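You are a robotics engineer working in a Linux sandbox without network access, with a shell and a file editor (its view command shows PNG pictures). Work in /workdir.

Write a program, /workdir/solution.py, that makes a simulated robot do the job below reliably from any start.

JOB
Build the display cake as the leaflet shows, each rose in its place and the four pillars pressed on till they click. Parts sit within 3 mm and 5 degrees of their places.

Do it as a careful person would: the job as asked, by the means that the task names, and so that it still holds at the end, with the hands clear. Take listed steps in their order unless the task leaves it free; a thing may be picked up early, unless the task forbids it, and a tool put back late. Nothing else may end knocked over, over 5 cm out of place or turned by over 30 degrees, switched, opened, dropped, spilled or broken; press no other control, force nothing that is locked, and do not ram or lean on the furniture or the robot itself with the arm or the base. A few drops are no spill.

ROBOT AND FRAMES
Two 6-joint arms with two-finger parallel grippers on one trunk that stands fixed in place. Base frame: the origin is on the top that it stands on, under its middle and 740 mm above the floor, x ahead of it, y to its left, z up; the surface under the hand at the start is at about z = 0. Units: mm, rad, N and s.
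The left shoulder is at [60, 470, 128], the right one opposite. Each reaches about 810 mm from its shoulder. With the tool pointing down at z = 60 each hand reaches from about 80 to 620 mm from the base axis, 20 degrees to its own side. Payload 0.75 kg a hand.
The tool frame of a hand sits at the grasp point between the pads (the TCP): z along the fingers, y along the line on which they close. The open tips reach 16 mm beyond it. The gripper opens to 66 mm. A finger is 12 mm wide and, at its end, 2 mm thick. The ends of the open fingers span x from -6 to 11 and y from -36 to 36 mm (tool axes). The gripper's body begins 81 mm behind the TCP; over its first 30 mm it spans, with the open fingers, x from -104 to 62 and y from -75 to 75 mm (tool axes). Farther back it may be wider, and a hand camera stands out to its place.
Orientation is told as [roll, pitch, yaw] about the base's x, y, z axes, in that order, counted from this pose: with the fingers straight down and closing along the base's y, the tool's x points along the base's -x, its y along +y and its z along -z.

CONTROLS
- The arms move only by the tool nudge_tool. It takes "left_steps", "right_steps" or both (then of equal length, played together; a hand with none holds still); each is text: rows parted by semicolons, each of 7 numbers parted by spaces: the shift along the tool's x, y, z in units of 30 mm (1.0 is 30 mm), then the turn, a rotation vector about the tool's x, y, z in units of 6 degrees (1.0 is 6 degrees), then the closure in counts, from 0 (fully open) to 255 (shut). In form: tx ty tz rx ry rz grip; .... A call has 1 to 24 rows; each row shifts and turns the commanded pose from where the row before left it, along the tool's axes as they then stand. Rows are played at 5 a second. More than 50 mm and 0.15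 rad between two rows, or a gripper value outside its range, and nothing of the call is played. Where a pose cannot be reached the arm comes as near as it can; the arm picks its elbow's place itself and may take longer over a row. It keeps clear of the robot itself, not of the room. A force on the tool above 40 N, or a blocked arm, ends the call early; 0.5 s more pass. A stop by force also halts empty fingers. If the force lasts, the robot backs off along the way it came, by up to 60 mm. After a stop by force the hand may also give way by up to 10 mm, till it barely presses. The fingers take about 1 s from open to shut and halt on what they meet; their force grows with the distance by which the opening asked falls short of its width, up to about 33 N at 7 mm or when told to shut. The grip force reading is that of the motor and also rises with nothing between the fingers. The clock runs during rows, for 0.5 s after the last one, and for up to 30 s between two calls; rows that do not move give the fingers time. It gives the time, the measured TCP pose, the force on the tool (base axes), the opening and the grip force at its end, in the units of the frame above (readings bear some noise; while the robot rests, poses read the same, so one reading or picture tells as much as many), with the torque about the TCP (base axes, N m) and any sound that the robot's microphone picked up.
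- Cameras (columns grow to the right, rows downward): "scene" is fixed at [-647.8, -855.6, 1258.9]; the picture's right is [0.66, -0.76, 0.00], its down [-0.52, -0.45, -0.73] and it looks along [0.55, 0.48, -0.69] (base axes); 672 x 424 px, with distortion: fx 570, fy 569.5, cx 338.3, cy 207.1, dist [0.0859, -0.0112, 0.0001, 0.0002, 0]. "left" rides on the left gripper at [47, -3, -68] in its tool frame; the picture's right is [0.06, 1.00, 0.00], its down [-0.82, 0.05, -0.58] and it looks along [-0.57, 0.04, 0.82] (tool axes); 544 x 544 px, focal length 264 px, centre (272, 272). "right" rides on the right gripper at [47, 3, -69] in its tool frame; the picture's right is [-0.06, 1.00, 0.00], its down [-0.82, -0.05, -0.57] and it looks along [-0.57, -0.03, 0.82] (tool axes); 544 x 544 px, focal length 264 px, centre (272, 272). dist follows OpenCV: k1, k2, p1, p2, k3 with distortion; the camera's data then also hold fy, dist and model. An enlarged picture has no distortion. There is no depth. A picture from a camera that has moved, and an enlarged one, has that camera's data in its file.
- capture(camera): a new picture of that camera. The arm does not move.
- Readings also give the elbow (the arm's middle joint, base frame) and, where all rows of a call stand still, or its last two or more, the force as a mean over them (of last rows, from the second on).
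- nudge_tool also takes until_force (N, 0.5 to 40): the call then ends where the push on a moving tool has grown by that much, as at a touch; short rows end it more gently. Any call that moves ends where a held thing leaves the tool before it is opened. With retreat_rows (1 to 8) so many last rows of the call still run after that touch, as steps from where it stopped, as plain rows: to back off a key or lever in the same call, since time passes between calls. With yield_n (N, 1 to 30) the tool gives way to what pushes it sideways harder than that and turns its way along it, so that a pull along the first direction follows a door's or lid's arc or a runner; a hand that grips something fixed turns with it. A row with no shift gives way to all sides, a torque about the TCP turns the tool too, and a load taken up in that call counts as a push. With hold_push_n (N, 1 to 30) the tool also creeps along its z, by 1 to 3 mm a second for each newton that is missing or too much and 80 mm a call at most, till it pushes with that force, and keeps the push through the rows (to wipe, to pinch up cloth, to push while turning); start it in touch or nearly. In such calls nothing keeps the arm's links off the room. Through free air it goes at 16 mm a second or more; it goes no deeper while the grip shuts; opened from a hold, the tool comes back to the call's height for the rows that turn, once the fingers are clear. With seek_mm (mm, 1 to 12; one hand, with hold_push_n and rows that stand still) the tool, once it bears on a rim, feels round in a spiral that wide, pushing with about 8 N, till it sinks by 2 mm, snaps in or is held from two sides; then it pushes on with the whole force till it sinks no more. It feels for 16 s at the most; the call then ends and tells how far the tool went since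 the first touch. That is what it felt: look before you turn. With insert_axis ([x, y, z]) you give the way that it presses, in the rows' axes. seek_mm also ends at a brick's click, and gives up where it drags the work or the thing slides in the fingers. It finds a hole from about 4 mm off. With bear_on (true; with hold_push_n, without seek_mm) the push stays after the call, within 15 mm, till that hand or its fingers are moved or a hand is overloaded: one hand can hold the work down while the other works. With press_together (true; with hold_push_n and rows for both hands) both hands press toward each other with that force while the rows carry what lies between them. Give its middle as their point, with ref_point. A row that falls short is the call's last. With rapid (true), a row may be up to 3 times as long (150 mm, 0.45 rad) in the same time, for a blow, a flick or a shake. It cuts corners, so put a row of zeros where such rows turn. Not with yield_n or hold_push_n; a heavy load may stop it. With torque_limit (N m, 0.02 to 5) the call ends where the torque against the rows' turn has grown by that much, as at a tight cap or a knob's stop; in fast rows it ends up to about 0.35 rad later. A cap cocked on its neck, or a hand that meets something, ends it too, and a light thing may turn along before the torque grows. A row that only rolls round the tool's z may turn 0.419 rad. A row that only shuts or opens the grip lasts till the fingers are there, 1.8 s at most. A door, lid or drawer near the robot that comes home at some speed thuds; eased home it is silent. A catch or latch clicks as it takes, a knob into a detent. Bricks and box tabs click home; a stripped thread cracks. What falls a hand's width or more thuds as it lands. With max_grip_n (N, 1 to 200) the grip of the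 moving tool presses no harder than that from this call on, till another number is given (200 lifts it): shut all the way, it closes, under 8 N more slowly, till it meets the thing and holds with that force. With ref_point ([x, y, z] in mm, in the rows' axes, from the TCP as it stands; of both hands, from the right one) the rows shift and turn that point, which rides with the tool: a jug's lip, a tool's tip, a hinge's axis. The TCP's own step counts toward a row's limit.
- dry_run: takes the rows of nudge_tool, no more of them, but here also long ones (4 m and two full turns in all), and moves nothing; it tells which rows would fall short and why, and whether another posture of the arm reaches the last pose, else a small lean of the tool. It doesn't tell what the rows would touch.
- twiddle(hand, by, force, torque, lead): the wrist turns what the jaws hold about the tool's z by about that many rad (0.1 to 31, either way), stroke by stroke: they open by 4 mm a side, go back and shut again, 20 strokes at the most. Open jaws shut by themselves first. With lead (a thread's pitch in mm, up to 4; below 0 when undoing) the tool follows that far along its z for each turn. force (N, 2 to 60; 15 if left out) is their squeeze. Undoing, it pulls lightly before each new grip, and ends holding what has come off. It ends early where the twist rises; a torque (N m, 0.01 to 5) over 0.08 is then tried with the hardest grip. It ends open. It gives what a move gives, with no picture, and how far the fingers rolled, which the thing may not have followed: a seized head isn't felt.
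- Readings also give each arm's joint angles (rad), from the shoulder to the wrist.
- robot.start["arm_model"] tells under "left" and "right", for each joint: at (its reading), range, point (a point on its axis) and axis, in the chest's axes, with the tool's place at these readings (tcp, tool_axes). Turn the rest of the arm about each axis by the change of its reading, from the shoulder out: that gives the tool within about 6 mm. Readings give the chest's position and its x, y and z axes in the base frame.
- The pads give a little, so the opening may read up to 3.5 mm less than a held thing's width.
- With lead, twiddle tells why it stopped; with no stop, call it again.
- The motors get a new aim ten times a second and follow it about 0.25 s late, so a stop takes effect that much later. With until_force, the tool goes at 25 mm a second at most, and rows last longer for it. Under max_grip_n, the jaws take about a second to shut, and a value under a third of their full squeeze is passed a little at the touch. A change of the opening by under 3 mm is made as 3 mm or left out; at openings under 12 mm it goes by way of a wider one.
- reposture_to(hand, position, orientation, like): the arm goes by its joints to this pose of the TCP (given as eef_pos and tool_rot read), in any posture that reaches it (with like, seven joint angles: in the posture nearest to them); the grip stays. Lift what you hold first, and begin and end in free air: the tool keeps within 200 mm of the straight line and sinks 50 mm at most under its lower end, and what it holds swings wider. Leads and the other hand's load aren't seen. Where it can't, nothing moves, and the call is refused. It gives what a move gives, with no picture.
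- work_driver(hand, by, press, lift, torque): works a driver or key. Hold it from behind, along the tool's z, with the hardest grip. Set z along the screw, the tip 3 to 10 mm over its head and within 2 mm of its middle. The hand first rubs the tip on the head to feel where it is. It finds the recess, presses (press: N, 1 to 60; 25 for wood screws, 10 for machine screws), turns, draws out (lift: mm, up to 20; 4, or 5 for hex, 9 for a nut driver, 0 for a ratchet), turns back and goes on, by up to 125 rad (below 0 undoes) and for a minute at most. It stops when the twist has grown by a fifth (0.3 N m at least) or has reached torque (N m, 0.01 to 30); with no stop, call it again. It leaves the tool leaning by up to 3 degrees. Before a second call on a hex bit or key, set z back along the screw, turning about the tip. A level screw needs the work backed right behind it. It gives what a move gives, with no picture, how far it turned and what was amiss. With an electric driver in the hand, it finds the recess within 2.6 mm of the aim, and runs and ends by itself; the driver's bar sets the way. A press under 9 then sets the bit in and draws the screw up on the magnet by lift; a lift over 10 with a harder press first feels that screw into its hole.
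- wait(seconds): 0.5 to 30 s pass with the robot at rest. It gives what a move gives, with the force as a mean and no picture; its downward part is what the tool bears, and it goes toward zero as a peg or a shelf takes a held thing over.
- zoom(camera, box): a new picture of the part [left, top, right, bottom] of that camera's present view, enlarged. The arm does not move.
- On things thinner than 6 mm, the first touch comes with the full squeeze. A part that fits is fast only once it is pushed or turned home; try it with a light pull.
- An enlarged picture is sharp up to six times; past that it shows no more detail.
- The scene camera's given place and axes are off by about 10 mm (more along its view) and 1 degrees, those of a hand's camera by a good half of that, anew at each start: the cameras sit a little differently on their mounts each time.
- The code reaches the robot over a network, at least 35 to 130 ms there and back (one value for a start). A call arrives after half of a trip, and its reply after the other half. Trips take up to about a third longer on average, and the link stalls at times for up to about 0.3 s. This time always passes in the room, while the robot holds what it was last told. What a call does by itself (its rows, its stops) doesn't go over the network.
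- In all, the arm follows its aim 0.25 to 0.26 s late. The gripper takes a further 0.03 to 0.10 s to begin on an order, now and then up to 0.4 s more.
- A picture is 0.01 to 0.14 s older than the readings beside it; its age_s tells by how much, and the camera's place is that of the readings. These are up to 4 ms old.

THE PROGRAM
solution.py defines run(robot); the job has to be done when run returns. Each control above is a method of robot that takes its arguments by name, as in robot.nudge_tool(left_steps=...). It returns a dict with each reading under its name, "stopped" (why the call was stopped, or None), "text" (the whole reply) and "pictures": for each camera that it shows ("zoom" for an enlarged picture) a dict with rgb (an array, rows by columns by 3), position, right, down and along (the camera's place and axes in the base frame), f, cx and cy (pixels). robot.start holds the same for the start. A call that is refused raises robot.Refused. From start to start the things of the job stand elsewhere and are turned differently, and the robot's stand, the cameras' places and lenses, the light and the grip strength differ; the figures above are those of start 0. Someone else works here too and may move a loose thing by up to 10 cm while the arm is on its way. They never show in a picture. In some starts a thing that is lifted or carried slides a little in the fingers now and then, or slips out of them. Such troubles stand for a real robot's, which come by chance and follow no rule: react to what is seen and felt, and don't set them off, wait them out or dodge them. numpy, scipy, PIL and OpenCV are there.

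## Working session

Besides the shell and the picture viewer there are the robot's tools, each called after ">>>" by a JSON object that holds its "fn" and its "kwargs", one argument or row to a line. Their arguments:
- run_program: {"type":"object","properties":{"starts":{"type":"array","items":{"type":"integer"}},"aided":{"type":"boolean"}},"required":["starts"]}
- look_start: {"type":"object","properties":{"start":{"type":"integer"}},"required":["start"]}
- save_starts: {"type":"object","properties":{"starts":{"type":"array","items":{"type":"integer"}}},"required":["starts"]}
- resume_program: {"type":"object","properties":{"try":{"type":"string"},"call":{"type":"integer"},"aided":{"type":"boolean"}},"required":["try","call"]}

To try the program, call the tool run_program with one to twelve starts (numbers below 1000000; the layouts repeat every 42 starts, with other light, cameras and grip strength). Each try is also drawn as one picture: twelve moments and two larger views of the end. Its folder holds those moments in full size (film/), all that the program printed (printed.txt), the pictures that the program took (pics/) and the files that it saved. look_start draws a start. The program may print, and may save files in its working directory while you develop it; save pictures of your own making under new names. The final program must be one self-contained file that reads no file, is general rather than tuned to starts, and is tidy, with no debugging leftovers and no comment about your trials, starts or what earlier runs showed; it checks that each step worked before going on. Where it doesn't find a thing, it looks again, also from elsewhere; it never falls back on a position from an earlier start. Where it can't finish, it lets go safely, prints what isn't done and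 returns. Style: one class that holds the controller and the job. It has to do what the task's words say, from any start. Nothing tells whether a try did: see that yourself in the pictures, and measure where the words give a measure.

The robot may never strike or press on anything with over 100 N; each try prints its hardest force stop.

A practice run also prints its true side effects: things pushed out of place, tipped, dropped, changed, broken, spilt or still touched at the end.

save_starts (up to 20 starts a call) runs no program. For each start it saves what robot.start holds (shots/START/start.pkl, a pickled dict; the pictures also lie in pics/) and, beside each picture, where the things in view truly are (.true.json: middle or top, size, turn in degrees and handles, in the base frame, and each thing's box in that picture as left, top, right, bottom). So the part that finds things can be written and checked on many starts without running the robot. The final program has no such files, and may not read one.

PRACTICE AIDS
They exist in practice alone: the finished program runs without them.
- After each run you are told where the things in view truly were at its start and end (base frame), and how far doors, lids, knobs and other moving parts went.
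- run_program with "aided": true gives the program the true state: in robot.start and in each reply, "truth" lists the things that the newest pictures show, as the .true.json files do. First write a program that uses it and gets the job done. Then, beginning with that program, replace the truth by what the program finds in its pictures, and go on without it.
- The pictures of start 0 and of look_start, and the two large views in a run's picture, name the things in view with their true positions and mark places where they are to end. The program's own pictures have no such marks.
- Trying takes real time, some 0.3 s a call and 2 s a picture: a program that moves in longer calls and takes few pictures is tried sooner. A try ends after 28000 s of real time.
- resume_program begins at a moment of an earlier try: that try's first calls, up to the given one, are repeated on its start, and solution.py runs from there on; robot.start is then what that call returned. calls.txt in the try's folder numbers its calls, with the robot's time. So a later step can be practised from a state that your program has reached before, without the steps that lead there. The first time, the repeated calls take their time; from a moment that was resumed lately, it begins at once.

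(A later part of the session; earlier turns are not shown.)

```bash
cd /workdir; sed -n 204,300p runs/020_start1/log.txt | cut -c1-240
```

```text
[641 874 v142] ===== upper plate
[649 887 v144]   found upper plate [ 421.7 -258.5    0.3] tilt 0.2 az -142 head -1.8
[649 887 v144] inspect [ 421.7 -258.5    0.3] tilt 0.2 az -142 head -1.8 
[651 888 v144] plan ('right', True, 0.02, 'grip', '[-1.8 -1.8 32.4] tilt 155.0 az 45 head -135.0', 'target', '[347.4 -50.  153. ] tilt 0.0 az 80 head 13.6') 
[661 899 v145] pick (True, 27.2, 33.0) 
[663 900 v146] in hand 0.71 moved [-0.9  0.3  0.7  0.   0.2 -0.5] open 27.2
[667 907 v147] in hand 0.81 moved [ 0.   0.1 -0.1 -0.   0.1 -0.3] open 27.2
[668 912 v147] watch True 
[674 916 v149] over cake q=0.73 at [ 0.   0.1 19.5] lean [-0.4  0.1] head 17.9 surprise [-0.3  0.4 -0.7 -0.  -0.1  2.8] cake moved [-0.1  0.4  0.1]
[679 920 v151] over cake q=0.68 at [ 0.  -0.  12.9] lean [ 0.4 -0.2] head 14.7 surprise [ 0.3 -0.4  0.   0.   0.2  0.1] cake moved [ 0.4 -0.3  0.1]
[685 925 v151] lower (7.2, array([ 2.3,  0.8,  7.2,  0.8, -0.6, -0.3]), array([ 2.6,  2.3, 13.6])) 
[685 925 v151] insert False 
[690 928 v153] over cake q=0.72 at [ 0.7  0.3 21.2] lean [ 1.1 -0.2] head 14.8 surprise [-0.5  0.1  0.2  0.3  1.2 -0.5] cake moved [-0.1 -0.2 -0.2]
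[697 933 v155] over cake q=0.65 at [ 0.2  0.4 14.1] lean [-0.3  0.1] head 16.3 surprise [-0.  -0.   0.  -0.2 -0.1  1.2] cake moved [-0.1  0.   0. ]
[702 938 v155] lower (1.7, array([ 0.5,  0.3,  1.7, -0. , -0.4,  0.7]), array([2.2, 2.1, 3.7])) 
[705 940 v157] over cake q=0.73 at [ 0.3 -0.3  1.4] lean [-0.4  0.8] head 16.5 surprise [-0.2 -0.  -0.1 -0.9  0.1  0.7] cake moved [-0.   0.5 -0.2]
[705 940 v157] insert True 
[705 940 v157] fit_part ['right', 'left'] 
[710 944 v159] over cake q=0.67 at [ 0.1 -0.1  1.1] lean [0.2 0.5] head 16.7 surprise [-0.6  0.  -0.3  0.5  0.5  0.2] cake moved [-0.4 -0.4 -0.1]
[713 950 v159] plan ('right', True, 0.0, 'grip', '[-1.8 -1.8 32.4] tilt 155.0 az 45 head -135.0', 'target', '[346.9 -49.9 153. ] tilt 0.0 az 95 head 13.4') 
[721 958 v160] pick (True, 27.2, 33.1) 
[723 959 v161] in hand 0.81 moved [ 0.1 -0.4  0.1  0.3 -0.2 -1. ] open 27.2
[724 964 v161] watch True 
[728 966 v163] over cake q=0.68 at [-1.1  0.2 17.9] lean [0.2 0.4] head 15.3 surprise [-0.2  0.3 -0.7 -0.2  0.2  0.3] cake moved [ 0.3 -0.3  0. ]
[732 970 v165] over cake q=0.67 at [ 0.8  0.2 10.5] lean [-0.  -0.2] head 15.1 surprise [ 0.1 -0.4  0.4  0.2 -0.   0.3] cake moved [-0.2 -0.6  0. ]
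[740 976 v165] lower (1.7, array([ 0.6,  0.3,  1.7,  0. , -0.4,  0.5]), array([-0.2, -3. ,  0.5])) 
[743 978 v167] over cake q=0.87 at [ 0.3 -0.2  1.2] lean [0.1 0.8] head 16.2 surprise [-0.4  0.1 -0.4 -0.7  0.7  0.6] cake moved [-0.1  0.6 -0.2]
[743 978 v167] insert True 
[743 978 v167] fit_part ['right', 'left'] 
[748 982 v169] over cake q=0.78 at [0.3 0.3 0.6] lean [ 0.1 -0.1] head 16.4 surprise [ 0.2 -0.1 -0.6  0.9 -0.2  0.4] cake moved [ 0.2 -0.5  0.2]
[751 988 v169] plan ('right', True, 0.0, 'grip', '[-1.8 -1.8 32.4] tilt 155.0 az 45 head -135.0', 'target', '[347.1 -50.7 153. ] tilt 0.0 az 83 head 13.4') 
[760 997 v170] pick (True, 27.2, 32.5) 
[762 998 v171] in hand 0.81 moved [-0.4 -0.4  0.5  0.2 -0.1 -1. ] open 27.2
[763 1003 v171] watch True 
[767 1006 v173] over cake q=0.68 at [-0.2 -0.2 18.8] lean [0.1 0.4] head 16.0 surprise [-0.2  0.3 -0.8 -0.1  0.2  1. ] cake moved [-0.2  0.2 -0. ]
[771 1008 v175] over cake q=0.65 at [-0.4 -1.  12. ] lean [0.2 0.1] head 14.3 surprise [-0.   0.1 -0.2  0.   0.  -1.1] cake moved [ 0.   0.4 -0.1]
[780 1016 v175] lower (0.7, array([ 0.7,  0.5,  0.7,  0.1, -0.2,  0. ]), array([1.3, 0.3, 4.6])) 
[783 1018 v177] over cake q=0.82 at [0.4 0.4 0.5] lean [0.1 0. ] head 16.7 surprise [ 0.  -0.1 -0.2 -0.2  0.3  1.7] cake moved [ 0.1  0.1 -0.1]
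[783 1018 v177] insert True 
[783 1018 v177] fit_part ['right', 'left'] 
[788 1022 v179] over cake q=0.83 at [-2.   0.9  0.3] lean [ 0.1 -0. ] head 18.9 surprise [-2.   1.3 -0.2  0.  -0.1  2.2] cake moved [ 0.1  0.2 -0. ]
[791 1028 v179] plan ('right', True, 0.0, 'grip', '[-1.8 -1.8 32.4] tilt 155.0 az 45 head -135.0', 'target', '[347.2 -49.8 153. ] tilt 0.0 az 95 head 13.2') 
[800 1036 v180] pick (True, 27.2, 32.7) 
[802 1038 v181] in hand 0.82 moved [-0.6 -0.1  0.8  0.   0.1 -0.9] open 27.2
[803 1042 v181] watch True 
[807 1045 v183] over cake q=0.69 at [-0.3 -0.2 17.4] lean [0.2 0.1] head 16.7 surprise [ 0.   0.2 -0.6  0.   0.   1.6] cake moved [-0.1 -0.6 -0.1]
[811 1048 v185] over cake q=0.78 at [ 0.  -0.4 11.7] lean [-0.1  0.2] head 14.8 surprise [-0.1  0.  -0.2 -0.1  0.2 -0.2] cake moved [ 0.1  0.1 -0. ]
[815 1051 v185] lower (1.5, array([ 0.5,  0.1,  1.5,  0. , -0.3,  0.5]), array([-1. , -1.7,  1. ])) 
[818 1053 v187] over cake q=0.88 at [ 0.2 -0.3  1.7] lean [0.4 1.1] head 16.3 surprise [-0.7 -0.3  0.3 -1.   1.   0.8] cake moved [-0.2  0.1 -0.1]
[818 1053 v187] insert True 
[818 1053 v187] fit_part ['right', 'left'] 
[823 1057 v189] over cake q=0.82 at [0.2 0.1 0.5] lean [ 0.1 -0.1] head 16.6 surprise [ 0.1  0.5 -1.2  1.  -0.7  0.3] cake moved [-0.1  0.1 -0. ]
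[826 1063 v189] plan ('right', True, 0.0, 'grip', '[-1.8 -1.8 32.4] tilt 155.0 az 45 head -135.0', 'target', '[346.9 -50.1 153. ] tilt 0.0 az 105 head 13.1') 
[834 1071 v190] pick (True, 27.2, 33.1) 
[836 1072 v191] in hand 0.80 moved [-0.3 -0.   0.5 -0.   0.2 -0.9] open 27.2
[837 1076 v191] watch True 
[841 1079 v193] over cake q=0.60 at [-0.5  0.1 18.4] lean [0.3 1.1] head 15.0 surprise [-0.3 -0.3 -0.3 -0.9  0.4  0.1] cake moved [ 0.2 -0.2  0.1]
[846 1083 v195] over cake q=0.69 at [ 0.6  0.5 13.6] lean [-0.2 -0.9] head 15.7 surprise [ 0.5  0.3 -0.3  0.8 -0.3  0.6] cake moved [-0.  -0.1 -0. ]
[852 1088 v195] lower (1.3, array([ 0.6,  0. ,  1.3,  0.1, -0.3,  0.4]), array([-2.2, -4.1, -0.4])) 
[855 1090 v197] over cake q=0.85 at [-0.1 -0.7  1.1] lean [0.4 0.7] head 15.9 surprise [-0.5  0.1 -0.2 -0.6  0.8  0.4] cake moved [ 0.2  0.8 -0.1]
[855 1090 v197] insert True 
[855 1090 v197] fit_part ['right', 'left'] 
[860 1094 v199] over cake q=0.83 at [ 0.3 -0.   0.4] lean [ 0.1 -0.1] head 16.3 surprise [ 0.2  0.4 -0.7  0.7 -0.5  0.4] cake moved [-0.3 -0.2  0. ]
[863 1099 v199] plan ('right', True, 0.0, 'grip', '[-1.8 -1.8 32.4] tilt 155.0 az 45 head -135.0', 'target', '[347.  -49.9 153. ] tilt 0.0 az 98 head 13.0') 
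[871 1108 v200] pick (True, 27.2, 33.0) 
[873 1109 v201] in hand 0.82 moved [ 0.3  0.   0.4 -0.1  0.  -0.8] open 27.2
[874 1114 v201] watch True 
[878 1116 v203] over cake q=0.70 at [-0.6  0.5 18.2] lean [0.  0.1] head 16.3 surprise [ 0.1  0.2 -0.7  0.1  0.   1.4] cake moved [-0.1 -0.9 -0. ]
[884 1121 v205] over cake q=0.80 at [-0.8 -0.4 13.3] lean [-0.2  0.4] head 14.3 surprise [-0.1  0.1  0.  -0.2  0.1 -0.7] cake moved [0.1 0.6 0. ]
[893 1128 v205] lower (0.9, array([ 0.8,  0.5,  0.9,  0. , -0.1,  0.2]), array([-1.3, -0.6,  5.4])) 
[896 1130 v207] over cake q=0.85 at [0.3 0.4 0.6] lean [ 0.1 -0. ] head 16.7 surprise [-0.2 -0.4  0.1  0.   0.   1.7] cake moved [ 0.1 -0.4 -0. ]
[896 1130 v207] insert True 
[896 1130 v207] fit_part ['right', 'left'] 
[901 1134 v209] over cake q=0.82 at [-0.1  0.7  0.6] lean [ 0.1 -0.1] head 17.0 surprise [-0.5  0.4 -0.   0.  -0.1  0.3] cake moved [-0.1 -0.   0. ]
[904 1140 v209] plan ('right', True, 0.0, 'grip', '[-1.8 -1.8 32.4] tilt 155.0 az 45 head -135.0', 'target', '[346.9 -50.6 153. ] tilt 0.0 az 84 head 13.1') 
[913 1149 v210] pick (True, 27.2, 33.1) 
[915 1150 v211] in hand 0.81 moved [-0.4 -0.2  0.6 -0.2  0.2 -1.4] open 27.2
[916 1155 v211] watch True 
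[921 1158 v213] over cake q=0.73 at [-0.2 -0.5 17.8] lean [-0.  0.] head 16.2 surprise [-0.3  0.4 -0.6  0.  -0.1  1.2] cake moved [-0.1  0.  -0.1]
[926 1162 v215] over cake q=0.71 at [ 0.1 -1.2 13.1] lean [0.2 0.5] head 14.7 surprise [ 0.3 -0.2 -0.  -0.4  0.2 -0.2] cake moved [0.3 0.3 0.1]
[934 1169 v215] lower (2.5, array([ 0.7, -0. ,  2.5,  0. , -0.5,  0.5]), array([1.4, 1.7, 2.1])) 
[937 1170 v217] over cake q=0.83 at [ 0.2 -0.3  2. ] lean [0.1 0.5] head 16.1 surprise [-0.6 -0.  -0.  -0.4  0.7  0.5] cake moved [-0.2  0.2 -0.2]
[937 1170 v217] insert True 
[937 1170 v217] fit_part ['right', 'left'] 
[942 1174 v219] over cake q=0.82 at [0.2 0.1 0.6] lean [ 0.1 -0.1] head 16.3 surprise [ 0.3  0.1 -1.4  0.6 -0.1  0.4] cake moved [ 0.3 -0.3  0.1]
[945 1180 v219] plan ('right', True, 0.0, 'grip', '[-1.8 -1.8 32.4] tilt 155.0 az 45 head -135.0', 'target', '[347.1 -50.3 153. ] tilt 0.0 az 80 head 13.0') 
[953 1188 v220] pick (True, 27.2, 33.2) 
[955 1189 v221] in hand 0.81 moved [-0.4  0.1  0.3  0.1  0.  -1.6] open 27.2
[956 1194 v221] watch True 
[960 1197 v223] over cake q=0.71 at [-0.5  0.9 19.5] lean [0.2 0.2] head 17.1 surprise [-0.4  0.5 -0.7 -0.2  0.1  2. ] cake moved [-0.7 -0.4 -0.1]
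[966 1202 v225] over cake q=0.66 at [ 0.1  0.5 12.4] lean [-0.1 -0.1] head 14.5 surprise [ 0.1 -0.4  0.1  0.1 -0.1 -0.4] cake moved [ 0.2  0.1 -0.1]
[975 1209 v225] lower (1.4, array([ 0.6, -0.2,  1.4,  0.1, -0.3,  0.3]), array([ 1.3, -0.1,  1.7])) 
[978 1211 v227] over cake q=0.83 at [ 0.1 -0.3  1.2] lean [0.4 0.6] head 16.2 surprise [-0.  -0.1  0.  -0.5  0.7  1. ] cake moved [ 0.4 -0.  -0. ]
[978 1211 v227] insert True 
[978 1211 v227] fit_part ['right', 'left'] 
[983 1215 v229] over cake q=0.75 at [ 0.2 -0.1  0.8] lean [0.1 0.2] head 16.6 surprise [ 0.   0.1 -0.4  0.3 -0.4  0.3] cake moved [-0.1 -0.  -0. ]
[983 1215 v229] add upper plate False
```

```bash
cd /workdir; cat src/a_geometry.py src/b_shapes.py
```

```text
"""Builds the display cake with two arms, guided by the two hand cameras.

The arms are first calibrated on the bottom tier. Every part is then found by
fitting its outline to pictures, picked up, measured again in the hand, put in
its place and checked there. Lengths are in mm and poses are 4x4 matrices.
"""
import itertools
from types import SimpleNamespace as Record

import cv2
import numpy as np
from scipy import ndimage
from scipy.optimize import least_squares
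from scipy.sparse.csgraph import dijkstra
from scipy.spatial.distance import cdist
from scipy.spatial.transform import Rotation

# ------------------------------------------------------------------ geometry

X, Y, Z = 0, 1, 2
DEG = np.pi / 180
DOWN = np.diag([-1.0, 1.0, -1.0, 1.0])


def turn(axis, angle):
    """Pose(s) turned about a coordinate axis."""
    angle = np.asarray(angle, float)
    pose = np.tile(np.eye(4), angle.shape + (1, 1))
    i, j = (axis + 1) % 3, (axis + 2) % 3
    pose[..., i, i] = pose[..., j, j] = np.cos(angle)
    pose[..., j, i] = np.sin(angle)
    pose[..., i, j] = -np.sin(angle)
    return pose


def shift(x=0.0, y=0.0, z=0.0):
    """Pose(s) shifted along the coordinate axes."""
    offset = np.stack(np.broadcast_arrays(x, y, z), -1)
    pose = np.tile(np.eye(4), offset.shape[:-1] + (1, 1))
    pose[..., :3, 3] = offset
    return pose


def twist(step):
    """Pose from a shift and a rotation vector."""
    pose = np.eye(4)
    pose[:3, :3] = cv2.Rodrigues(np.array(step[3:6], float))[0]
    pose[:3, 3] = step[:3]
    return pose


def untwist(pose):
    """Shift and rotation vector of pose(s)."""
    rotation = Rotation.from_matrix(pose[..., :3, :3]).as_rotvec()
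    return np.concatenate([pose[..., :3, 3], rotation], -1)


def inverse(pose):
    return np.linalg.inv(pose)


def carry(pose, points):
    """Points (n, 3) given in the frame(s) of pose, in the outer frame."""
    return np.asarray(points, float) @ np.swapaxes(pose[..., :3, :3], -1, -2) + pose[..., None, :3, 3]


def length(vectors):
    return np.linalg.norm(vectors, axis=-1)


def unit(vectors):
    return vectors / (length(vectors)[..., None] + 1e-12)


def grid(*axes):
    """All combinations of the given values, as one flat array for each axis."""
    return [a.ravel() for a in np.meshgrid(*axes, indexing="ij")]


def among(item, items):
    return any(item is other for other in items)


def apart(first, last, lever):
    """Distance between poses; a turn counts as the way that it makes at a lever (mm)."""
    return length(untwist(inverse(first) @ last) * (1, 1, 1, lever, lever, lever))


def between(first, last, count):
    """Poses on the straight way from first to last, without first."""
    step = untwist(inverse(first) @ last)
    return np.array([first @ twist(step * t) for t in np.arange(1, count + 1) / count])


# ---------------------------------------------------------------------- arms

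HANDS = ("left", "right")
OTHER = {"left": "right", "right": "left"}
SIDE = {"left": -1.0, "right": 1.0}
SHOULDER = {"left": np.array([60, 470, 127.9]), "right": np.array([60, -470, 127.9])}
ELBOW, FOREARM, HAND_LENGTH = (59.55, 0.0, 300.0), 300.0, 199.7
JOINT_LOW = np.array([-1.2, -1.5, 0.55, -2.9, 0.18, -2.95])
JOINT_HIGH = np.array([1.31, 1.15, 2.8, 2.9, 2.1, 2.95])
JOINT_FRICTION = np.array([3.0, 9.0, 7.0, 2.0, 3.5, 2.0]) * 1e-3
JOINT_STIFFNESS = np.array([43.0, 265.0, 227.0, 10.0, 37.0, 10.0]) * 1e3
JOINT_WEIGHT = np.array([1.0, 1.0, 0.8, 0.3, 0.4, 0.2])
POSTURE_WEIGHT = np.array([2.0, 1.5, 1.0, 0.8, 1.0, 0.6])
# How large an arm's errors may be: six joint offsets, shift and tilt of its
# base, shift and turn of its camera.
ERROR_SPREAD = np.array([0.05] * 6 + [3.0] * 3 + [0.007] * 2 + [4.0] * 3 + [0.01] * 3)
CALIBRATION_VIEWS = 10
FULL_OPENING = 66.0
FAR = 30.0


def arm_links(hand, joints):
    """Poses of the upper arm, the forearm and the tool for joint angles (..., 6)."""
    side, q = SIDE[hand], np.moveaxis(joints, -1, 0)
    upper = shift(*SHOULDER[hand]) @ turn(Z, side * q[0]) @ turn(Y, q[1])
    fore = upper @ shift(*ELBOW) @ turn(Y, q[2])
    wrist = fore @ shift(z=FOREARM) @ turn(Z, side * q[3]) @ turn(Y, q[4]) @ turn(Z, side * q[5])
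    return upper, fore, wrist @ shift(z=HAND_LENGTH)


def arm_joints(hand, tool):
    """Joint angles, elbow up, for tool pose(s); an arm that falls short is stretched."""
    side, upper, kink = SIDE[hand], np.hypot(ELBOW[0], ELBOW[2]), np.arctan2(ELBOW[0], ELBOW[2])
    wrist = tool[..., :3, 3] - HAND_LENGTH * tool[..., :3, Z] - SHOULDER[hand]
    swing = np.arctan2(wrist[..., Y], wrist[..., X])
    bend = np.arccos(np.clip((length(wrist) ** 2 - upper ** 2 - FOREARM ** 2) / (2 * upper * FOREARM), -1, 1))
    lean = (np.arctan2(length(wrist[..., :2]), wrist[..., Z])
            - np.arctan2(FOREARM * np.sin(bend), upper + FOREARM * np.cos(bend)))
    m = turn(Y, -lean - bend) @ turn(Z, -swing) @ tool
    return np.stack([side * swing, lean - kink, bend + kink, side * np.arctan2(m[..., 1, 2], m[..., 0, 2]),
                     np.arccos(np.clip(m[..., 2, 2], -1, 1)), side * np.arctan2(m[..., 2, 1], -m[..., 2, 0])], -1)


def finger_balls(opening):
    """Balls (x, y, z, radius) that fill the two fingers, in the tool frame."""
    depth, across, side = grid([1.5, 6, 11, 17, 24, 32, 42, 53, 65, 77, 88], (-1, 1), (-1, 1))
    radius = np.clip(1 + 0.14 * depth, 1.5, 10)
    half_width = np.minimum(6 + 0.316 * depth, 30)
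    return np.stack([across * (half_width - radius), side * (opening / 2 + 0.09 * depth + radius),
                     16 - depth, radius], 1)


HAND_BALLS = np.array([(x, y, -96, 18) for x in (-10, 10) for y in (-60, -30, 0, 30, 60)]
                      + [(x, y, z, 15) for x, z in ((-96, -111), (-78, -119)) for y in (-10, 10)]
                      + [(47, 0, -68, 14), (-50, 0, -128, 18), (0, 0, -130, 34), (0, 0, -165, 34),
                         (0, 0, -200, 42)], float)
UPPER_BALLS = np.array([(0, 0, z, 32) for z in (150, 200, 250)] + [(15, 0, 300, 38), (60, 0, 300, 38)], float)
FORE_BALLS = np.array([(0, 0, z, 34) for z in (60, 110, 160, 210, 260)], float)

# -------------------------------------------------------------------- shapes
# A shape is a list of convex pieces of one colour each. Its frame has the
# origin under its middle and z up, as the thing stands in the finished cake.


def piece(colour, points, is_round=False, slack=0.0):
    """A convex piece; slack is how far (mm) the real outline strays from it."""
    points = np.asarray(points, float)
    low, high = points.min(0), points.max(0)
    return Record(colour=colour, points=points, middle=(low + high) / 2, half=(high - low) / 2,
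                  is_round=is_round, slack=slack)


def lathe(colour, profile, at=(0.0, 0.0), slack=0.0):
    """A round piece from its profile of (radius, height) pairs."""
    angle = np.arange(64) * 2 * np.pi / 64
    rings = [np.stack([at[0] + r * np.cos(angle), at[1] + r * np.sin(angle), z + 0 * angle], 1) for r, z in profile]
    return piece(colour, np.vstack(rings), True, slack)


def box(colour, xs, ys, zs):
    return piece(colour, list(itertools.product(xs, ys, zs)))


def rose_shape(colour, size):
    """A rose: stem, calyx and head, the last two scaled to its size."""
    def scaled(profile):
        return [(r * size, STEM + z * size) for r, z in profile]
    return [lathe("white", [(2.2, 0), (4.0, 3.1), (4.0, STEM)]),
            lathe("green", scaled([(10.8, 0), (16, 3.25)]), slack=0.1),
            lathe(colour, scaled([(12.9, 3.25), (20.7, 19.7), (14, 24.7), (5, 27)]), slack=1.3)]


def heart_half(side):
    lobe = [(11.1 + 11.25 * np.cos(a), 50.4 + 11.25 * np.sin(a)) for a in np.arange(-50, 161, 15) * DEG]
    return piece("gold", [(x, side * y, z) for y, z in [(0, 22.5), (0, 50), *lobe] for x in (-6, 6)], slack=0.2)


def finger_shape(opening):
    """The two fingers, in the tool frame."""
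    sections = ((17, 6.5, 0, 2), (-60, 30, 7, 26), (-76, 30, 8, 28))
    return [piece("none", [(x, side * (opening / 2 + out), z) for z, half, *outs in sections
                           for x in (-half, half) for out in outs]) for side in (-1, 1)]


STEM = 16.0
TIER_TOP, PLATE_TOP, PLATE_RADIUS, SOCKET_RING = 82.0, 86.0, 67.95, 87.0
PILLAR_HEIGHT, PIN, UPPER_PLATE, TOP_TIER, PLUG = 75.0, 8.0, 4.0, 48.0, 11.0
PEGS = [(x, y) for x in (36.0, -36.0) for y in (36.0, -36.0)]
SOCKETS = [(-SOCKET_RING * np.cos(a * DEG), SOCKET_RING * np.sin(a * DEG)) for a in (38, 0, -38)]
SMALL_ROSES = ("pink rose", "yellow rose", "white rose")

SHAPES = {
    "bottom tier": [lathe("board", [(124.75, 11.1)], slack=0.4),
                    lathe("none", [(114, 12), (114, 23)]),
                    lathe("brown", [(105.05, 23), (105.05, 78.7), (104.6, 80.3), (103.5, 81.4), (101.9, 81.8)]),
                    lathe("white", [(PLATE_RADIUS, PLATE_TOP)]),
                    lathe("hole", [(4.45, PLATE_TOP + 0.01)])]
    + [lathe("white", [(7.6, TIER_TOP + 0.75)], at) for at in SOCKETS]
    + [lathe("pearl", [(3.95, PLATE_TOP), (3.95, 96), (2.9, 98)], at, slack=0.1) for at in PEGS],
    "red rose": rose_shape("red", 1.0),
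    **{kind: rose_shape(kind.split()[0], 0.75) for kind in SMALL_ROSES},
    "pillar": [lathe("white", [(12.5, 0), (12.5, 5), (9, 10.9)]),
               lathe("white", [(9, 10.9), (7.5, 63.8)], slack=0.1),
               lathe("white", [(7.5, 63.8), (11, 69.8), (11, PILLAR_HEIGHT)])],
    "upper plate": [lathe("white", [(66.7, PIN), (66.7, PIN + UPPER_PLATE)], slack=0.8),
                    lathe("pearl", [(14.25, PIN + UPPER_PLATE), (14.25, 31), (12.6, 34)], slack=0.1)]
    + [lathe("white", [(2.5, 0), (4, 2), (4, PIN)], at) for at in PEGS],
    "top tier": [lathe("pearl", [(50.6, 0), (52.7, 0.9), (53.6, 3), (52.7, 5.1), (50.6, 6)], slack=0.5),
                 lathe("brown", [(50, 6), (50, 18.2)], slack=0.2),
                 lathe("gold", [(50.4, 18.2), (50.4, 30.3)]),
                 lathe("brown", [(50, 30.3), (50, 44.3), (48.9, 46.9), (46.3, TOP_TIER)]),
                 lathe("hole", [(15, TOP_TIER + 0.01)], slack=0.5)],
    "topper": [lathe("gold", [(13.3, 0), (14.6, 2), (14.6, PLUG)]),
               lathe("gold", [(20.9, PLUG), (20.9, 13.7), (19.9, 14.7)]),
               lathe("gold", [(5.5, 14.7), (3.5, 26)]), heart_half(1), heart_half(-1)],
    "block": [box("wood", (-28, 28), (-120, 120), (0, 24))],
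    "leaflet": [box("white", (0, 1), (-210, 210), (4, 297)),
                piece("none", [(x, y, z) for x, z in ((1, 4), (1, 297), (240, 122)) for y in (-212, 212)])],
}

LEAFLET_LEAN = 27 * DEG

# The loose things: how many there are, their main colour, the tilts (degrees)
# at which they can rest, the usual one first, and the turn about their axis after which they look alike.
LOOSE = {
    "block": Record(count=1, colour="wood", tilts=(0,), period=180),
    "upper plate": Record(count=1, colour="white", tilts=(0,), period=0),
    "top tier": Record(count=1, colour="brown", tilts=(0,), period=0),
    "topper": Record(count=1, colour="gold", tilts=(0,), period=180),
    "pillar": Record(count=4, colour="white", tilts=(91, 0, 180), period=0),
    "red rose": Record(count=1, colour="red", tilts=(90, 180, 138, 55, 0), period=0),
    **{kind: Record(count=1, colour=kind.split()[0], tilts=(0, 55, 90, 138, 180), period=0) for kind in SMALL_ROSES},
}
TRUNK = [lathe("none", [(48, 0), (48, 800)])]
ARM_BASES = [lathe("none", [(radius, 0), (radius, height)], SHOULDER[hand][:2])
             for hand in HANDS for radius, height in ((111, 36), (80, 160))]


def depth_outside(solid, points):
    """Distance of points (in the shape's frame) from a piece's bounding box or cylinder."""
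    offset = abs(points - solid.middle)
    over = offset - solid.half
    if solid.is_round:
        over = np.stack([length(offset[..., :2]) - solid.half[X], over[..., Z]], -1)
    return length(np.maximum(over, 0)) + np.minimum(over.max(-1), 0)


def shape_balls(shape):
    """Small balls on a shape's corners, to check it for collisions while it is carried."""
    points = np.vstack([p.points[::4 if p.half[X] > 30 else 8 if p.is_round else 1] for p in shape])
    return np.c_[points, np.zeros(len(points))]


def corners(shape):
    return np.vstack([p.points for p in shape])


def middle_of(shape, pose):
    points = corners(shape)
    return carry(pose, [(points.min(0) + points.max(0)) / 2])[0]


def span_of(shape):
    return np.ptp(corners(shape), axis=0).max()


def resting(kind, tilt):
    """Poses in which a thing rests at a tilt on a level surface, with its middle over the origin."""
    shape, pose = SHAPES[kind], turn(Y, tilt * DEG)
    pose = shift(-middle_of(shape, pose)[X], 0, -carry(pose, corners(shape))[:, Z].min()) @ pose
    return turn(Z, np.arange(0, 360 if tilt % 180 else LOOSE[kind].period or 1, 20) * DEG) @ pose


def thing(kind, pose, shape=None):
    return Record(kind=kind, pose=pose, shape=shape or SHAPES[kind])


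def merged(things, frame):
    """Things as one shape in a frame."""
    return [piece(p.colour, carry(inverse(frame) @ item.pose, p.points), p.is_round, p.slack)
            for item in things for p in item.shape]


# --------------------------------------------------------------------- grips


def grips(width, heights, leans, backs, spins=range(0, 360, 15), aside=0.0, is_final=True):
    """Ways to hold a part. Each has one tool pose (in the part's frame) for each spin about its axis.

    The fingers cross the part's axis at a height, leaning from it with the camera
    on the lower side, and drawn back by some mm. Final grips leave it free to be fitted.
    """
    spun = turn(Z, np.array(spins) * DEG)
    return [Record(width=width, is_final=is_final, cost=0.25 * (heights.index(height) + leans.index(lean)),
                   tools=spun @ shift(0, aside, height) @ turn(Y, -lean * DEG) @ DOWN @ shift(z=-back))
            for height, lean, back in itertools.product(heights, leans, backs)]


FINGER_ROOM, LIFT, HOVER = 8.0, 45.0, 28.0
TURNING = (90, 65, 115, 135, -90, -65, -115, -135, 180, 0)

# For each part: its tilt when it is put down on the table, how deep it goes into its seat, the turn after
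# which it fits again, how hard it is squeezed, the elevations from which it is watched, and its grips.
HANDLING = {
    "red rose": Record(rest=90, depth=STEM, period=15, squeeze=6, watch=(8, 35),
                       grips=grips(37, (31,), (50, 45, 55, 40, 30, 20), (6,))
                       + grips(37, (29,), TURNING, (6,), is_final=False)),
    **{kind: Record(rest=90, depth=STEM, period=15, squeeze=6, watch=(8, 35),
                    grips=grips(28, (30,), (40, 45, 30, 50, 20), (7,))
                    + grips(28, (26,), TURNING, (8,), is_final=False)) for kind in SMALL_ROSES},
    "pillar": Record(rest=91, depth=12, period=15, squeeze=200, watch=(8, 35),
                     grips=grips(17, (43, 36), (50, 55, 45, 60, 40), (10,))
                     + grips(17, (36,), TURNING[:-2], (10,), is_final=False)),
    "upper plate": Record(rest=0, depth=PIN, period=90, squeeze=200, watch=(-2, 2),
                          grips=grips(28.5, (27,), (25, 35, 15, 45), (6,))),
    "top tier": Record(rest=0, depth=22, period=15, squeeze=6, watch=(8, 35),
                       grips=grips(40, (TOP_TIER,), (15, 25, 35), (5,), aside=30.5)
                       + grips(40, (TOP_TIER,), (15, 25, 35), (5,), aside=-30.5)),
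    "topper": Record(rest=0, depth=PLUG, period=180, squeeze=15, watch=(8, 35),
                     grips=grips(12, (45,), (45, 55, 35, 65, 25), (6,), (90, 270))
                     + grips(12, (45,), (0, -25, -45), (6,), (90, 270), is_final=False)),
}
```

```bash
cd /workdir; cat src/c_vision.py src/d_finding.py
```

```text
# -------------------------------------------------------------------- vision
# A view is a picture (rgb) with the camera's pose (x right, y down, z along),
# its focal length f and its principal point (centre).

# Colour: hue, hue tolerance, least and most saturation, least and most value.
COLOURS = {
    "table": (185, 35, 0.22, 1.0, 8, 255),
    "white": (0, 180, 0.0, 0.22, 28, 255),
    "pearl": (35, 180, 0.0, 0.35, 28, 255),
    "brown": (8, 24, 0.22, 0.66, 14, 170),
    "red": (354, 16, 0.62, 1.0, 14, 255),
    "pink": (335, 22, 0.22, 0.68, 35, 255),
    "yellow": (52, 22, 0.5, 1.0, 20, 255),
    "gold": (52, 32, 0.3, 1.0, 20, 255),
    "board": (65, 45, 0.25, 1.0, 14, 255),
    "wood": (38, 24, 0.14, 0.68, 40, 255),
    "green": (115, 42, 0.3, 1.0, 10, 200),
    "hole": (0, 180, 0.0, 1.0, 0, 75),
}


def hsv(rgb):
    return cv2.cvtColor(np.ascontiguousarray(rgb, np.float32), cv2.COLOR_RGB2HSV)


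def has_colour(image, colour):
    """Which pixels of an HSV image have the named colour."""
    hue, tolerance, pale, strong, dark, bright = COLOURS[colour]
    h, s, v = np.moveaxis(image, -1, 0)
    if colour in ("gold", "wood"):
        pale = np.where(v > 235, 0.03, pale)
    return ((abs((h - hue + 180) % 360 - 180) <= tolerance) & (s >= pale) & (s <= strong)
            & (v >= dark) & (v <= bright + (bright == 255) * 99))


def project(view, points):
    """Pixels and depths of points."""
    local = (points - view.pose[:3, 3]) @ view.pose[:3, :3]
    depth = np.maximum(local[..., Z], 2.0)
    return view.centre + view.f * local[..., :2] / depth[..., None], depth


def on_level(view, pixels, height):
    """Where the rays of pixels meet a level plane; rays that miss it end far away."""
    pixels = np.asarray(pixels, float)
    rays = np.concatenate([(pixels - view.centre) / view.f, np.ones_like(pixels[..., :1])], -1) @ view.pose[:3, :3].T
    return view.pose[:3, 3] + rays * (height - view.pose[Z, 3]) / np.minimum(rays[..., Z:], -1e-3)


def sample(image, pixels):
    """Image values at pixels (rows, columns, 2)."""
    pixels = (pixels - 0.5).astype(np.float32)
    return cv2.remap(image, pixels[..., 0], pixels[..., 1], cv2.INTER_LINEAR, borderMode=cv2.BORDER_REPLICATE)


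def lookup(image, pixels):
    rows, columns = image.shape[:2]
    return image[np.clip(pixels[..., 1], 0, rows - 1).astype(int), np.clip(pixels[..., 0], 0, columns - 1).astype(int)]


def covers(shape, eye):
    """For each pair of pieces, whether the first is in front of the second as seen from a point."""
    middles, halves = np.array([p.middle for p in shape]), np.array([p.half for p in shape])
    rise, distance = middles[:, None, Z] - middles[:, Z], length(middles[:, :2] - eye[:2]) - halves[:, X]
    stacked = abs(rise) >= halves[:, None, Z] + halves[:, Z] - 0.5
    tops = middles[:, Z] + halves[:, Z]
    return np.where(stacked, (rise > 0) == (eye[Z] > np.minimum(tops[:, None], tops)), distance[:, None] < distance)


def draw(view, shape, pose):
    """Index of the piece seen at each pixel (-1: none), and each piece's outline points."""
    labels, outlines = np.full(view.rgb.shape[:2], -1), []
    in_front = np.c_[covers(shape, (inverse(pose) @ view.pose)[:3, 3]), np.ones(len(shape), bool)]
    for index, solid in enumerate(shape):
        pixels, depth = project(view, carry(pose, solid.points))
        pixels = np.clip(pixels, -3e4, 3e4)
        hull = cv2.convexHull(pixels.astype(np.float32), returnPoints=False)[:, 0]
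        outlines.append(solid.points[hull])
        low, high = np.clip([pixels.min(0), pixels.max(0) + 1], 0, len(labels)).astype(int)
        window = labels[low[Y]:high[Y], low[X]:high[X]]
        if window.size and depth.max() > 2:
            filled = cv2.fillConvexPoly(np.zeros(window.shape, np.uint8),
                                        np.round((pixels[hull] - low - 0.5) * 16).astype(np.int32), 1, shift=4)
            window[(filled > 0) & in_front[index, window]] = index
    return labels, outlines


def outline_points(view, shape, pose):
    """Points of a shape's visible outline, with outward picture normals and piece indices."""
    labels, outlines = draw(view, shape, pose)
    colours = np.array([p.colour for p in shape] + ["background"])
    found = []
    for index, corners in enumerate(outlines):
        corners = np.vstack([corners, corners[:1]])
        pixels = project(view, carry(pose, corners))[0]
        way = np.r_[0, np.cumsum(length(np.diff(pixels, axis=0)) + 1e-6)]
        count = int(np.clip(way[-1] / 5, 16, 110))
        at = np.interp((np.arange(count) + 0.5) / count * way[-1], way, np.arange(len(way)))
        side, part = at.astype(int), (at % 1)[:, None]
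        points = corners[side] * (1 - part) + corners[side + 1] * part
        spots = project(view, carry(pose, points))[0]
        normals = unit(pixels[side + 1] - pixels[side])[:, ::-1] * (1, -1)
        normals *= np.sign(np.sum(normals * (spots - pixels.mean(0)), 1))[:, None]
        outside = lookup(labels, spots + 2.5 * normals)
        keep = ((lookup(labels, spots - 1.5 * normals) == index) & (colours[index] != "none")
                & (colours[outside] != colours[index]) & (colours[outside] != "none")
                & (spots.min(1) > 4) & (spots.max(1) < len(labels) - 4) & ~lookup(view.hidden, spots))
        found.append((points[keep], normals[keep], np.full(keep.sum(), index)))
    return [np.concatenate(column) for column in zip(*found)]


def find_edges(view, shape, pose, reach):
    """Looks for the picture's edges within reach (mm) of a shape's outline."""
    points, normals, pieces = outline_points(view, shape, pose)
    spots, depth = project(view, carry(pose, points))
    slack = np.array([p.slack for p in shape])[pieces]
    edges = Record(view=view, points=points, normals=normals, pieces=pieces, slack=slack, spots=spots,
                   size=depth / view.f, found=np.zeros(len(points), bool))
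    if not len(points):
        return edges
    steps, side = np.arange(-20, 21), 4
    step = np.maximum((reach + slack) / edges.size / 14, 0.5)
    line = spots[:, None] + (steps * step[:, None])[..., None] * normals[:, None]
    along = (normals[:, ::-1] * (1, -1) * step[:, None])[:, None]
    profile = sum(sample(view.rgb, line + k * along) for k in (-1.5, 0, 1.5)) / 3
    tones, inside = hsv(profile), np.zeros(profile.shape[:2], bool)
    for index in set(pieces):
        inside[pieces == index] = has_colour(tones[pieces == index], shape[index].colour)
    soft = np.log(profile + 25)
    change = soft[:, side + 1:1 - side] - soft[:, side - 1:-side - 1]
    contrast = length(change - 0.7 * change.mean(-1, keepdims=True))
    score = (np.minimum(contrast, 0.15 + 0.2 * contrast) * inside[:, :-2 * side]
             * np.where(inside[:, 2 * side:], 0.35, 1) * np.exp(-0.5 * (steps[side:-side] / 14) ** 2))
    best, rows = score.argmax(1), np.arange(len(points))
    window = profile[rows[:, None], best[:, None] + np.arange(2 * side + 1)] ** 2.2
    span = window[:, :1] - window[:, -1:]
    share = np.clip(np.sum((window - window[:, -1:]) * span, -1) / (np.sum(span ** 2, -1) + 1e-9), 0, 1)
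    edges.spots = spots + ((steps[best] + share.sum(1) - 0.5) * step)[:, None] * normals
    edges.found = (score[rows, best] > 0.015) & ~lookup(view.hidden, edges.spots)
    return edges


def edge_gaps(edges, pose):
    """Distances (mm) between a shape's outline and the edges found for it."""
    spots = project(edges.view, carry(pose, edges.points))[0]
    return np.sum((spots - edges.spots) * edges.normals, 1) * edges.size


def fit_pose(views, shape, pose, spread, reaches=(4, 2, 1, 0.6)):
    """Fits a shape's pose to views.

    spread tells how far the pose may be off: along and about the base's axes.
    Returns the pose and the share of its outline that lies on edges.
    """
    middle = shift(*middle_of(shape, pose))
    centred, spread, step = inverse(middle) @ pose, np.asarray(spread, float), np.zeros(6)

    def moved(x):
        return middle @ twist(x * spread) @ centred

    def residuals(x):
        return np.concatenate([(edge_gaps(e, moved(x)) / n)[e.found] for e, n in zip(edges, noise)])

    for reach in reaches:
        edges = [find_edges(view, shape, moved(step), reach) for view in views]
        noise = [0.2 * reach + 0.3 * e.size + e.slack for e in edges]
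        for _ in range(5):
            gaps = residuals(step)
            slopes = np.stack([residuals(step + d) - gaps for d in np.eye(6) * 1e-3], 1) * 1e3
            weighted = slopes.T * (0.3 / (1 + gaps ** 2))
            step = step - np.linalg.solve(weighted @ slopes + np.eye(6), weighted @ gaps + step)
    total = sum(len(e.points) for e in edges)
    return moved(step), np.sum(abs(residuals(step)) < 2) / max(total, 20)



def camera_pose(picture):
    pose = shift(*picture["position"])
    axes = np.stack([picture["right"], picture["down"], picture["along"]], 1)
    pose[:3, :3] = Rotation.from_matrix(axes).as_matrix()
    return pose


def heading(pose):
    return np.arctan2(pose[Y, X], pose[X, X])


def tilt_of(pose):
    return np.arccos(np.clip(pose[Z, Z], -1, 1)) / DEG


def standing(pose):
    """The pose set level on the table, with its place and heading kept."""
    return shift(*pose[:2, 3]) @ turn(Z, heading(pose))


def blobs(mask, least):
    """The connected patches of a mask with at least that many pixels, largest first."""
    labels = ndimage.label(mask)[0]
    sizes = np.bincount(labels.ravel())
    return [labels == i for i in np.argsort(-sizes) if i and sizes[i] >= least]


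def pixels_of(mask):
    return np.argwhere(mask)[:, ::-1] + 0.5


def spot_cake(view, last_pose, brightness):
    """A first guess of the cake's pose, from its bright plate and sockets on the dark icing."""
    smooth = cv2.GaussianBlur(view.rgb, (0, 0), 1)
    icing, patches = smooth[..., 0] > 1.06 * smooth[..., 1], []
    for patch in blobs(has_colour(hsv(smooth), "white") & (smooth.min(2) > brightness) & ~view.hidden, 12)[:20]:
        patch = ndimage.binary_fill_holes(patch)
        away = cv2.distanceTransform((~patch).astype(np.uint8), cv2.DIST_L2, 3)
        rim = (away > 2.5) & (away < 5) & ~view.hidden
        if rim.any() and icing[rim].mean() > 0.55:
            patches.append((patch, (away > 0) & (away < 1.5) & ~view.hidden))
    if not patches or patches[0][0].sum() < 1500:
        return None
    rim = on_level(view, pixels_of(patches[0][1]), PLATE_TOP)[:, :2]
    *middle, radius = least_squares(lambda c: length(rim - c[:2]) - c[2], [*rim.mean(0), PLATE_RADIUS],
                                    loss="cauchy", f_scale=2).x
    scale = (PLATE_RADIUS + 0.5) / radius
    spots = [(on_level(view, pixels_of(p).mean(0), TIER_TOP)[:2] - middle) * scale for p, _ in patches[1:]]
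    if last_pose is None:
        headings, needed = np.arange(-180, 180) * DEG, 3
    else:
        headings, needed = heading(last_pose) + np.arange(-10, 11) * DEG, 2
    sockets = carry(turn(Z, headings), np.c_[SOCKETS, np.zeros(3)])[..., :2]
    misses = np.minimum(length(sockets[:, :, None] - np.array([(0, 0)] + spots)).min(2), 9)
    best = misses.sum(1).argmin()
    if np.sum(misses[best] < 9) < needed:
        return None
    eye = view.pose[:3, 3]
    return shift(*(eye + (np.r_[middle, PLATE_TOP] - eye) * scale)) @ shift(z=-PLATE_TOP) @ turn(Z, headings[best])


def measure_cake(view, last_pose):
    """The bare cake's pose as one view shows it, or None."""
    guesses = [spot_cake(view, last_pose, brightness) for brightness in (55, 100, 150, 200)]
    fits = [fit_pose([view], SHAPES["bottom tier"], guess, (30, 30, 30, 0.1, 0.1, 0.1), (9, 6, 4, 2, 1, 1))
            for guess in guesses if guess is not None]
    pose, quality = max(fits, key=lambda fit: fit[1], default=(None, 0))
    return pose if quality > 0.6 else None


def white_balance(view, cake_pose):
    """Gains that make the cake's white plate neutral."""
    colours = view.rgb[(draw(view, SHAPES["bottom tier"], cake_pose)[0] == 3) & ~view.hidden]
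    colours = colours[colours.max(1) <= max(243, np.percentile(colours.max(1), 3))]
    white = np.median(colours / colours.mean(1, keepdims=True), 0)
    return (1 / white).astype(np.float32)


def crop(view, point, width, size=96):
    """A small view of width (mm) round a point."""
    pixel, depth = project(view, point)
    scale = size * depth / (width * view.f)
    matrix = np.c_[np.eye(2) * scale, size / 2 - 0.5 - (pixel - 0.5) * scale]
    smooth = cv2.GaussianBlur(view.rgb, (0, 0), max(0.4 / scale, 0.5))
    hidden = cv2.warpAffine(view.hidden.astype(np.uint8), matrix, (size, size), flags=cv2.INTER_NEAREST, borderValue=1)
    return Record(pose=view.pose, f=view.f * scale, centre=(view.centre - pixel) * scale + size / 2,
                  rgb=cv2.warpAffine(smooth, matrix, (size, size)), hidden=hidden > 0)


def colour_match(view, kind, pose):
    """How well a thing's colours match a small view, for each shift of its image."""
    shape, tones = SHAPES[kind], hsv(view.rgb)
    labels = draw(view, shape, pose)[0]
    colours = np.array([p.colour for p in shape] + ["background"])[labels]
    band = ndimage.binary_dilation(labels >= 0, iterations=4) & (labels < 0)
    foreign = 0.6 * has_colour(tones, LOOSE[kind].colour) + 0.4 * ~has_colour(tones, "table")
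    pairs = [(np.where(view.hidden, 0, -foreign), 1.0 * band)]
    for colour in {p.colour for p in shape}:
        votes = np.where(has_colour(tones, colour), 1, -0.5 * has_colour(tones, "table"))
        pairs.append((np.where(view.hidden, 0.25, votes), 1.0 * (colours == colour)))
    return sum(cv2.filter2D(votes, -1, template, borderType=cv2.BORDER_CONSTANT)
               for votes, template in pairs) / max(np.sum(labels >= 0), 1)


def shows(view, shape, pose):
    """Whether a view has a free sight of most of a thing."""
    small = crop(view, middle_of(shape, pose), 1.8 * span_of(shape), 32)
    covered = draw(small, shape, pose)[0] >= 0
    return covered.sum() > 20 and small.hidden[covered].mean() < 0.4


def judge(views, kind, pose, spread):
    """Fits a guessed pose to views; the score (up to 1) joins outline and colours."""
    shape = SHAPES[kind]
    pose, quality = fit_pose(views, shape, pose, spread, (5, 3, 2, 1, 0.7))
    smalls = [crop(view, middle_of(shape, pose), 1.8 * span_of(shape)) for view in views]
    match = np.mean([colour_match(small, kind, pose)[48, 48] for small in smalls])
    is_usual = abs(tilt_of(pose) - LOOSE[kind].tilts[0]) < 10
    return Record(kind=kind, pose=pose, score=0.6 * match + 0.4 * quality + 0.06 * is_usual)


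def guesses_near(view, kind, point, level):
    """For each way in which a thing can rest, its likeliest pose near a point, with the colour match."""
    shape = SHAPES[kind]
    small, found = crop(view, point, 2.4 * span_of(shape)), []
    for tilt in LOOSE[kind].tilts:
        guesses = []
        for rest in resting(kind, tilt):
            height = level + middle_of(shape, rest)[Z]
            match = colour_match(small, kind, shift(*on_level(small, (48, 48), height)[:2], level) @ rest)
            best = np.array(np.unravel_index(match.argmax(), match.shape))[::-1]
            guesses.append((match.max(), shift(*on_level(small, best, height)[:2], level) @ rest))
        found += sorted(guesses, key=lambda guess: -guess[0])[:3]
    found.sort(key=lambda guess: -guess[0])
    return [guess for guess in found if guess[0] > found[0][0] - 0.2]


def spot(view, others, kind, level, allowed):
    """The things of a kind that a view shows resting at a level, at points that are allowed.

    Each guess also has to agree with those of the other views that show it.
    """
    shape, found = SHAPES[kind], []
    coloured = has_colour(hsv(cv2.GaussianBlur(view.rgb, (0, 0), 0.8)), LOOSE[kind].colour)
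    coloured = ndimage.binary_opening(coloured & ~view.hidden, iterations=2)
    pixels = pixels_of(coloured)
    coloured[coloured] = allowed(on_level(view, pixels, level + 10))
    patches = blobs(coloured, 40)[:10]
    while patches:
        patch = patches.pop(0)
        point = on_level(view, pixels_of(patch).mean(0), level + 15)
        if not 0.05 < patch.sum() * (project(view, point)[1] / view.f / span_of(shape)) ** 2 < 5:
            continue
        guesses = guesses_near(view, kind, point, level)
        views = [view] + [other for other in others if shows(other, shape, guesses[0][1])][:2]
        fits = [judge(views, kind, pose, ON_SURFACE) for match, pose in guesses if match > 0.35]
        best = max(fits, key=lambda fit: fit.score, default=None)
        if best and best.score > 0.5:
            found.append(best)
            covered = ndimage.binary_dilation(draw(view, shape, best.pose)[0] >= 0, iterations=3)
            patches += blobs(patch & ~covered, 40) if np.any(patch & covered) else []
    return found


ON_SURFACE = (10, 10, 1.0, 0.02, 0.02, 0.4)


def turned_to_pins(views, pose):
    """The upper plate's pose, turned about its axis to where the views show its pins."""
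    def evidence(turned):
        edges = [find_edges(view, SHAPES["upper plate"], turned, 2) for view in views]
        return sum(np.sum((e.found & (e.pieces > 1)) / (1 + edge_gaps(e, turned) ** 2)) for e in edges)
    return max(pose @ turn(Z, np.arange(-45, 45, 1.5) * DEG), key=evidence)


def table_limits(views):
    """The least and the most x and y of the table top in these views."""
    points = []
    for view in views:
        top = ndimage.binary_opening(has_colour(hsv(view.rgb), "table") & ~view.hidden, iterations=3)
        points += [on_level(view, pixels_of(patch)[::7], 0) for patch in blobs(top, 4000)]
    cells = np.unique(np.vstack(points)[:, :2] // 10 * 10 + 5, axis=0)
    cells = cells[abs(cells).max(1) < 900]
    lines = [np.unique(column, return_counts=True) for column in cells.T]
    return np.array([(values[counts > 12].min(), values[counts > 12].max()) for values, counts in lines]).T


def spot_leaflet(views, low, high):
    """The leaflet's pose, from the line along which it stands on the table between two x."""
    feet = []
    for view in views:
        tones = hsv(view.rgb)
        paper = ndimage.binary_opening(has_colour(tones, "white") & (tones[..., 2] > 60) & ~view.hidden, iterations=2)
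        table = ndimage.binary_opening(has_colour(tones, "table"), iterations=2)
        feet.append(on_level(view, pixels_of(paper & ndimage.binary_dilation(table, iterations=8)), 0))
    feet = np.vstack(feet)
    feet, best = feet[(feet[:, X] > low) & (feet[:, X] < high)], (0, None)
    for angle in np.arange(-30, 31) * DEG:
        local = carry(turn(Z, -angle), feet)
        taken, xs, ys = np.histogram2d(local[:, X], local[:, Y], (np.arange(0, 900, 6), np.arange(-900, 900, 10)))
        support = ndimage.uniform_filter1d(1.0 * (taken > 0), 42, axis=1)
        i, j = np.unravel_index(support.argmax(), support.shape)
        if support[i, j] > best[0]:
            best = support[i, j], turn(Z, angle) @ shift(xs[i], ys[j]) @ turn(Y, LEAFLET_LEAN)
    if best[0] < 0.5:
        return None
    return fit_pose(views, SHAPES["leaflet"][:1], best[1], (15, 40, 0.5, 0.002, 0.002, 0.05), (30, 15, 8, 4, 3))[0]


def read_rose_order(view, leaflet):
    """The small roses from left to right, as the leaflet's view from above draws them."""
    across, up = np.meshgrid(np.arange(-5, -205, -0.25), np.arange(110, 6, -0.25))
    page = sample(view.rgb, project(view, carry(leaflet, np.stack([0 * up, across, up], -1)))[0])
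    ink = ndimage.binary_opening(~has_colour(hsv(page), "white"), iterations=2)
    for patch in blobs(ndimage.binary_opening(ndimage.binary_fill_holes(ink), iterations=6), 8000):
        middle, radius = cv2.minEnclosingCircle(pixels_of(patch).astype(np.float32))
        if patch.sum() < 0.85 * np.pi * radius ** 2:
            continue
        votes = []
        for x, y in SOCKETS:
            icon = middle + (np.array([-y, -x]) + np.stack(np.meshgrid(*[np.arange(-8, 9)] * 2), -1)) * radius / 125
            tones = hsv(sample(page, icon))
            votes.append({kind: has_colour(tones, LOOSE[kind].colour).mean() for kind in SMALL_ROSES})
        order = [max(vote, key=vote.get) for vote in votes]
        if len(set(order)) == 3:
            return order
    return None
```

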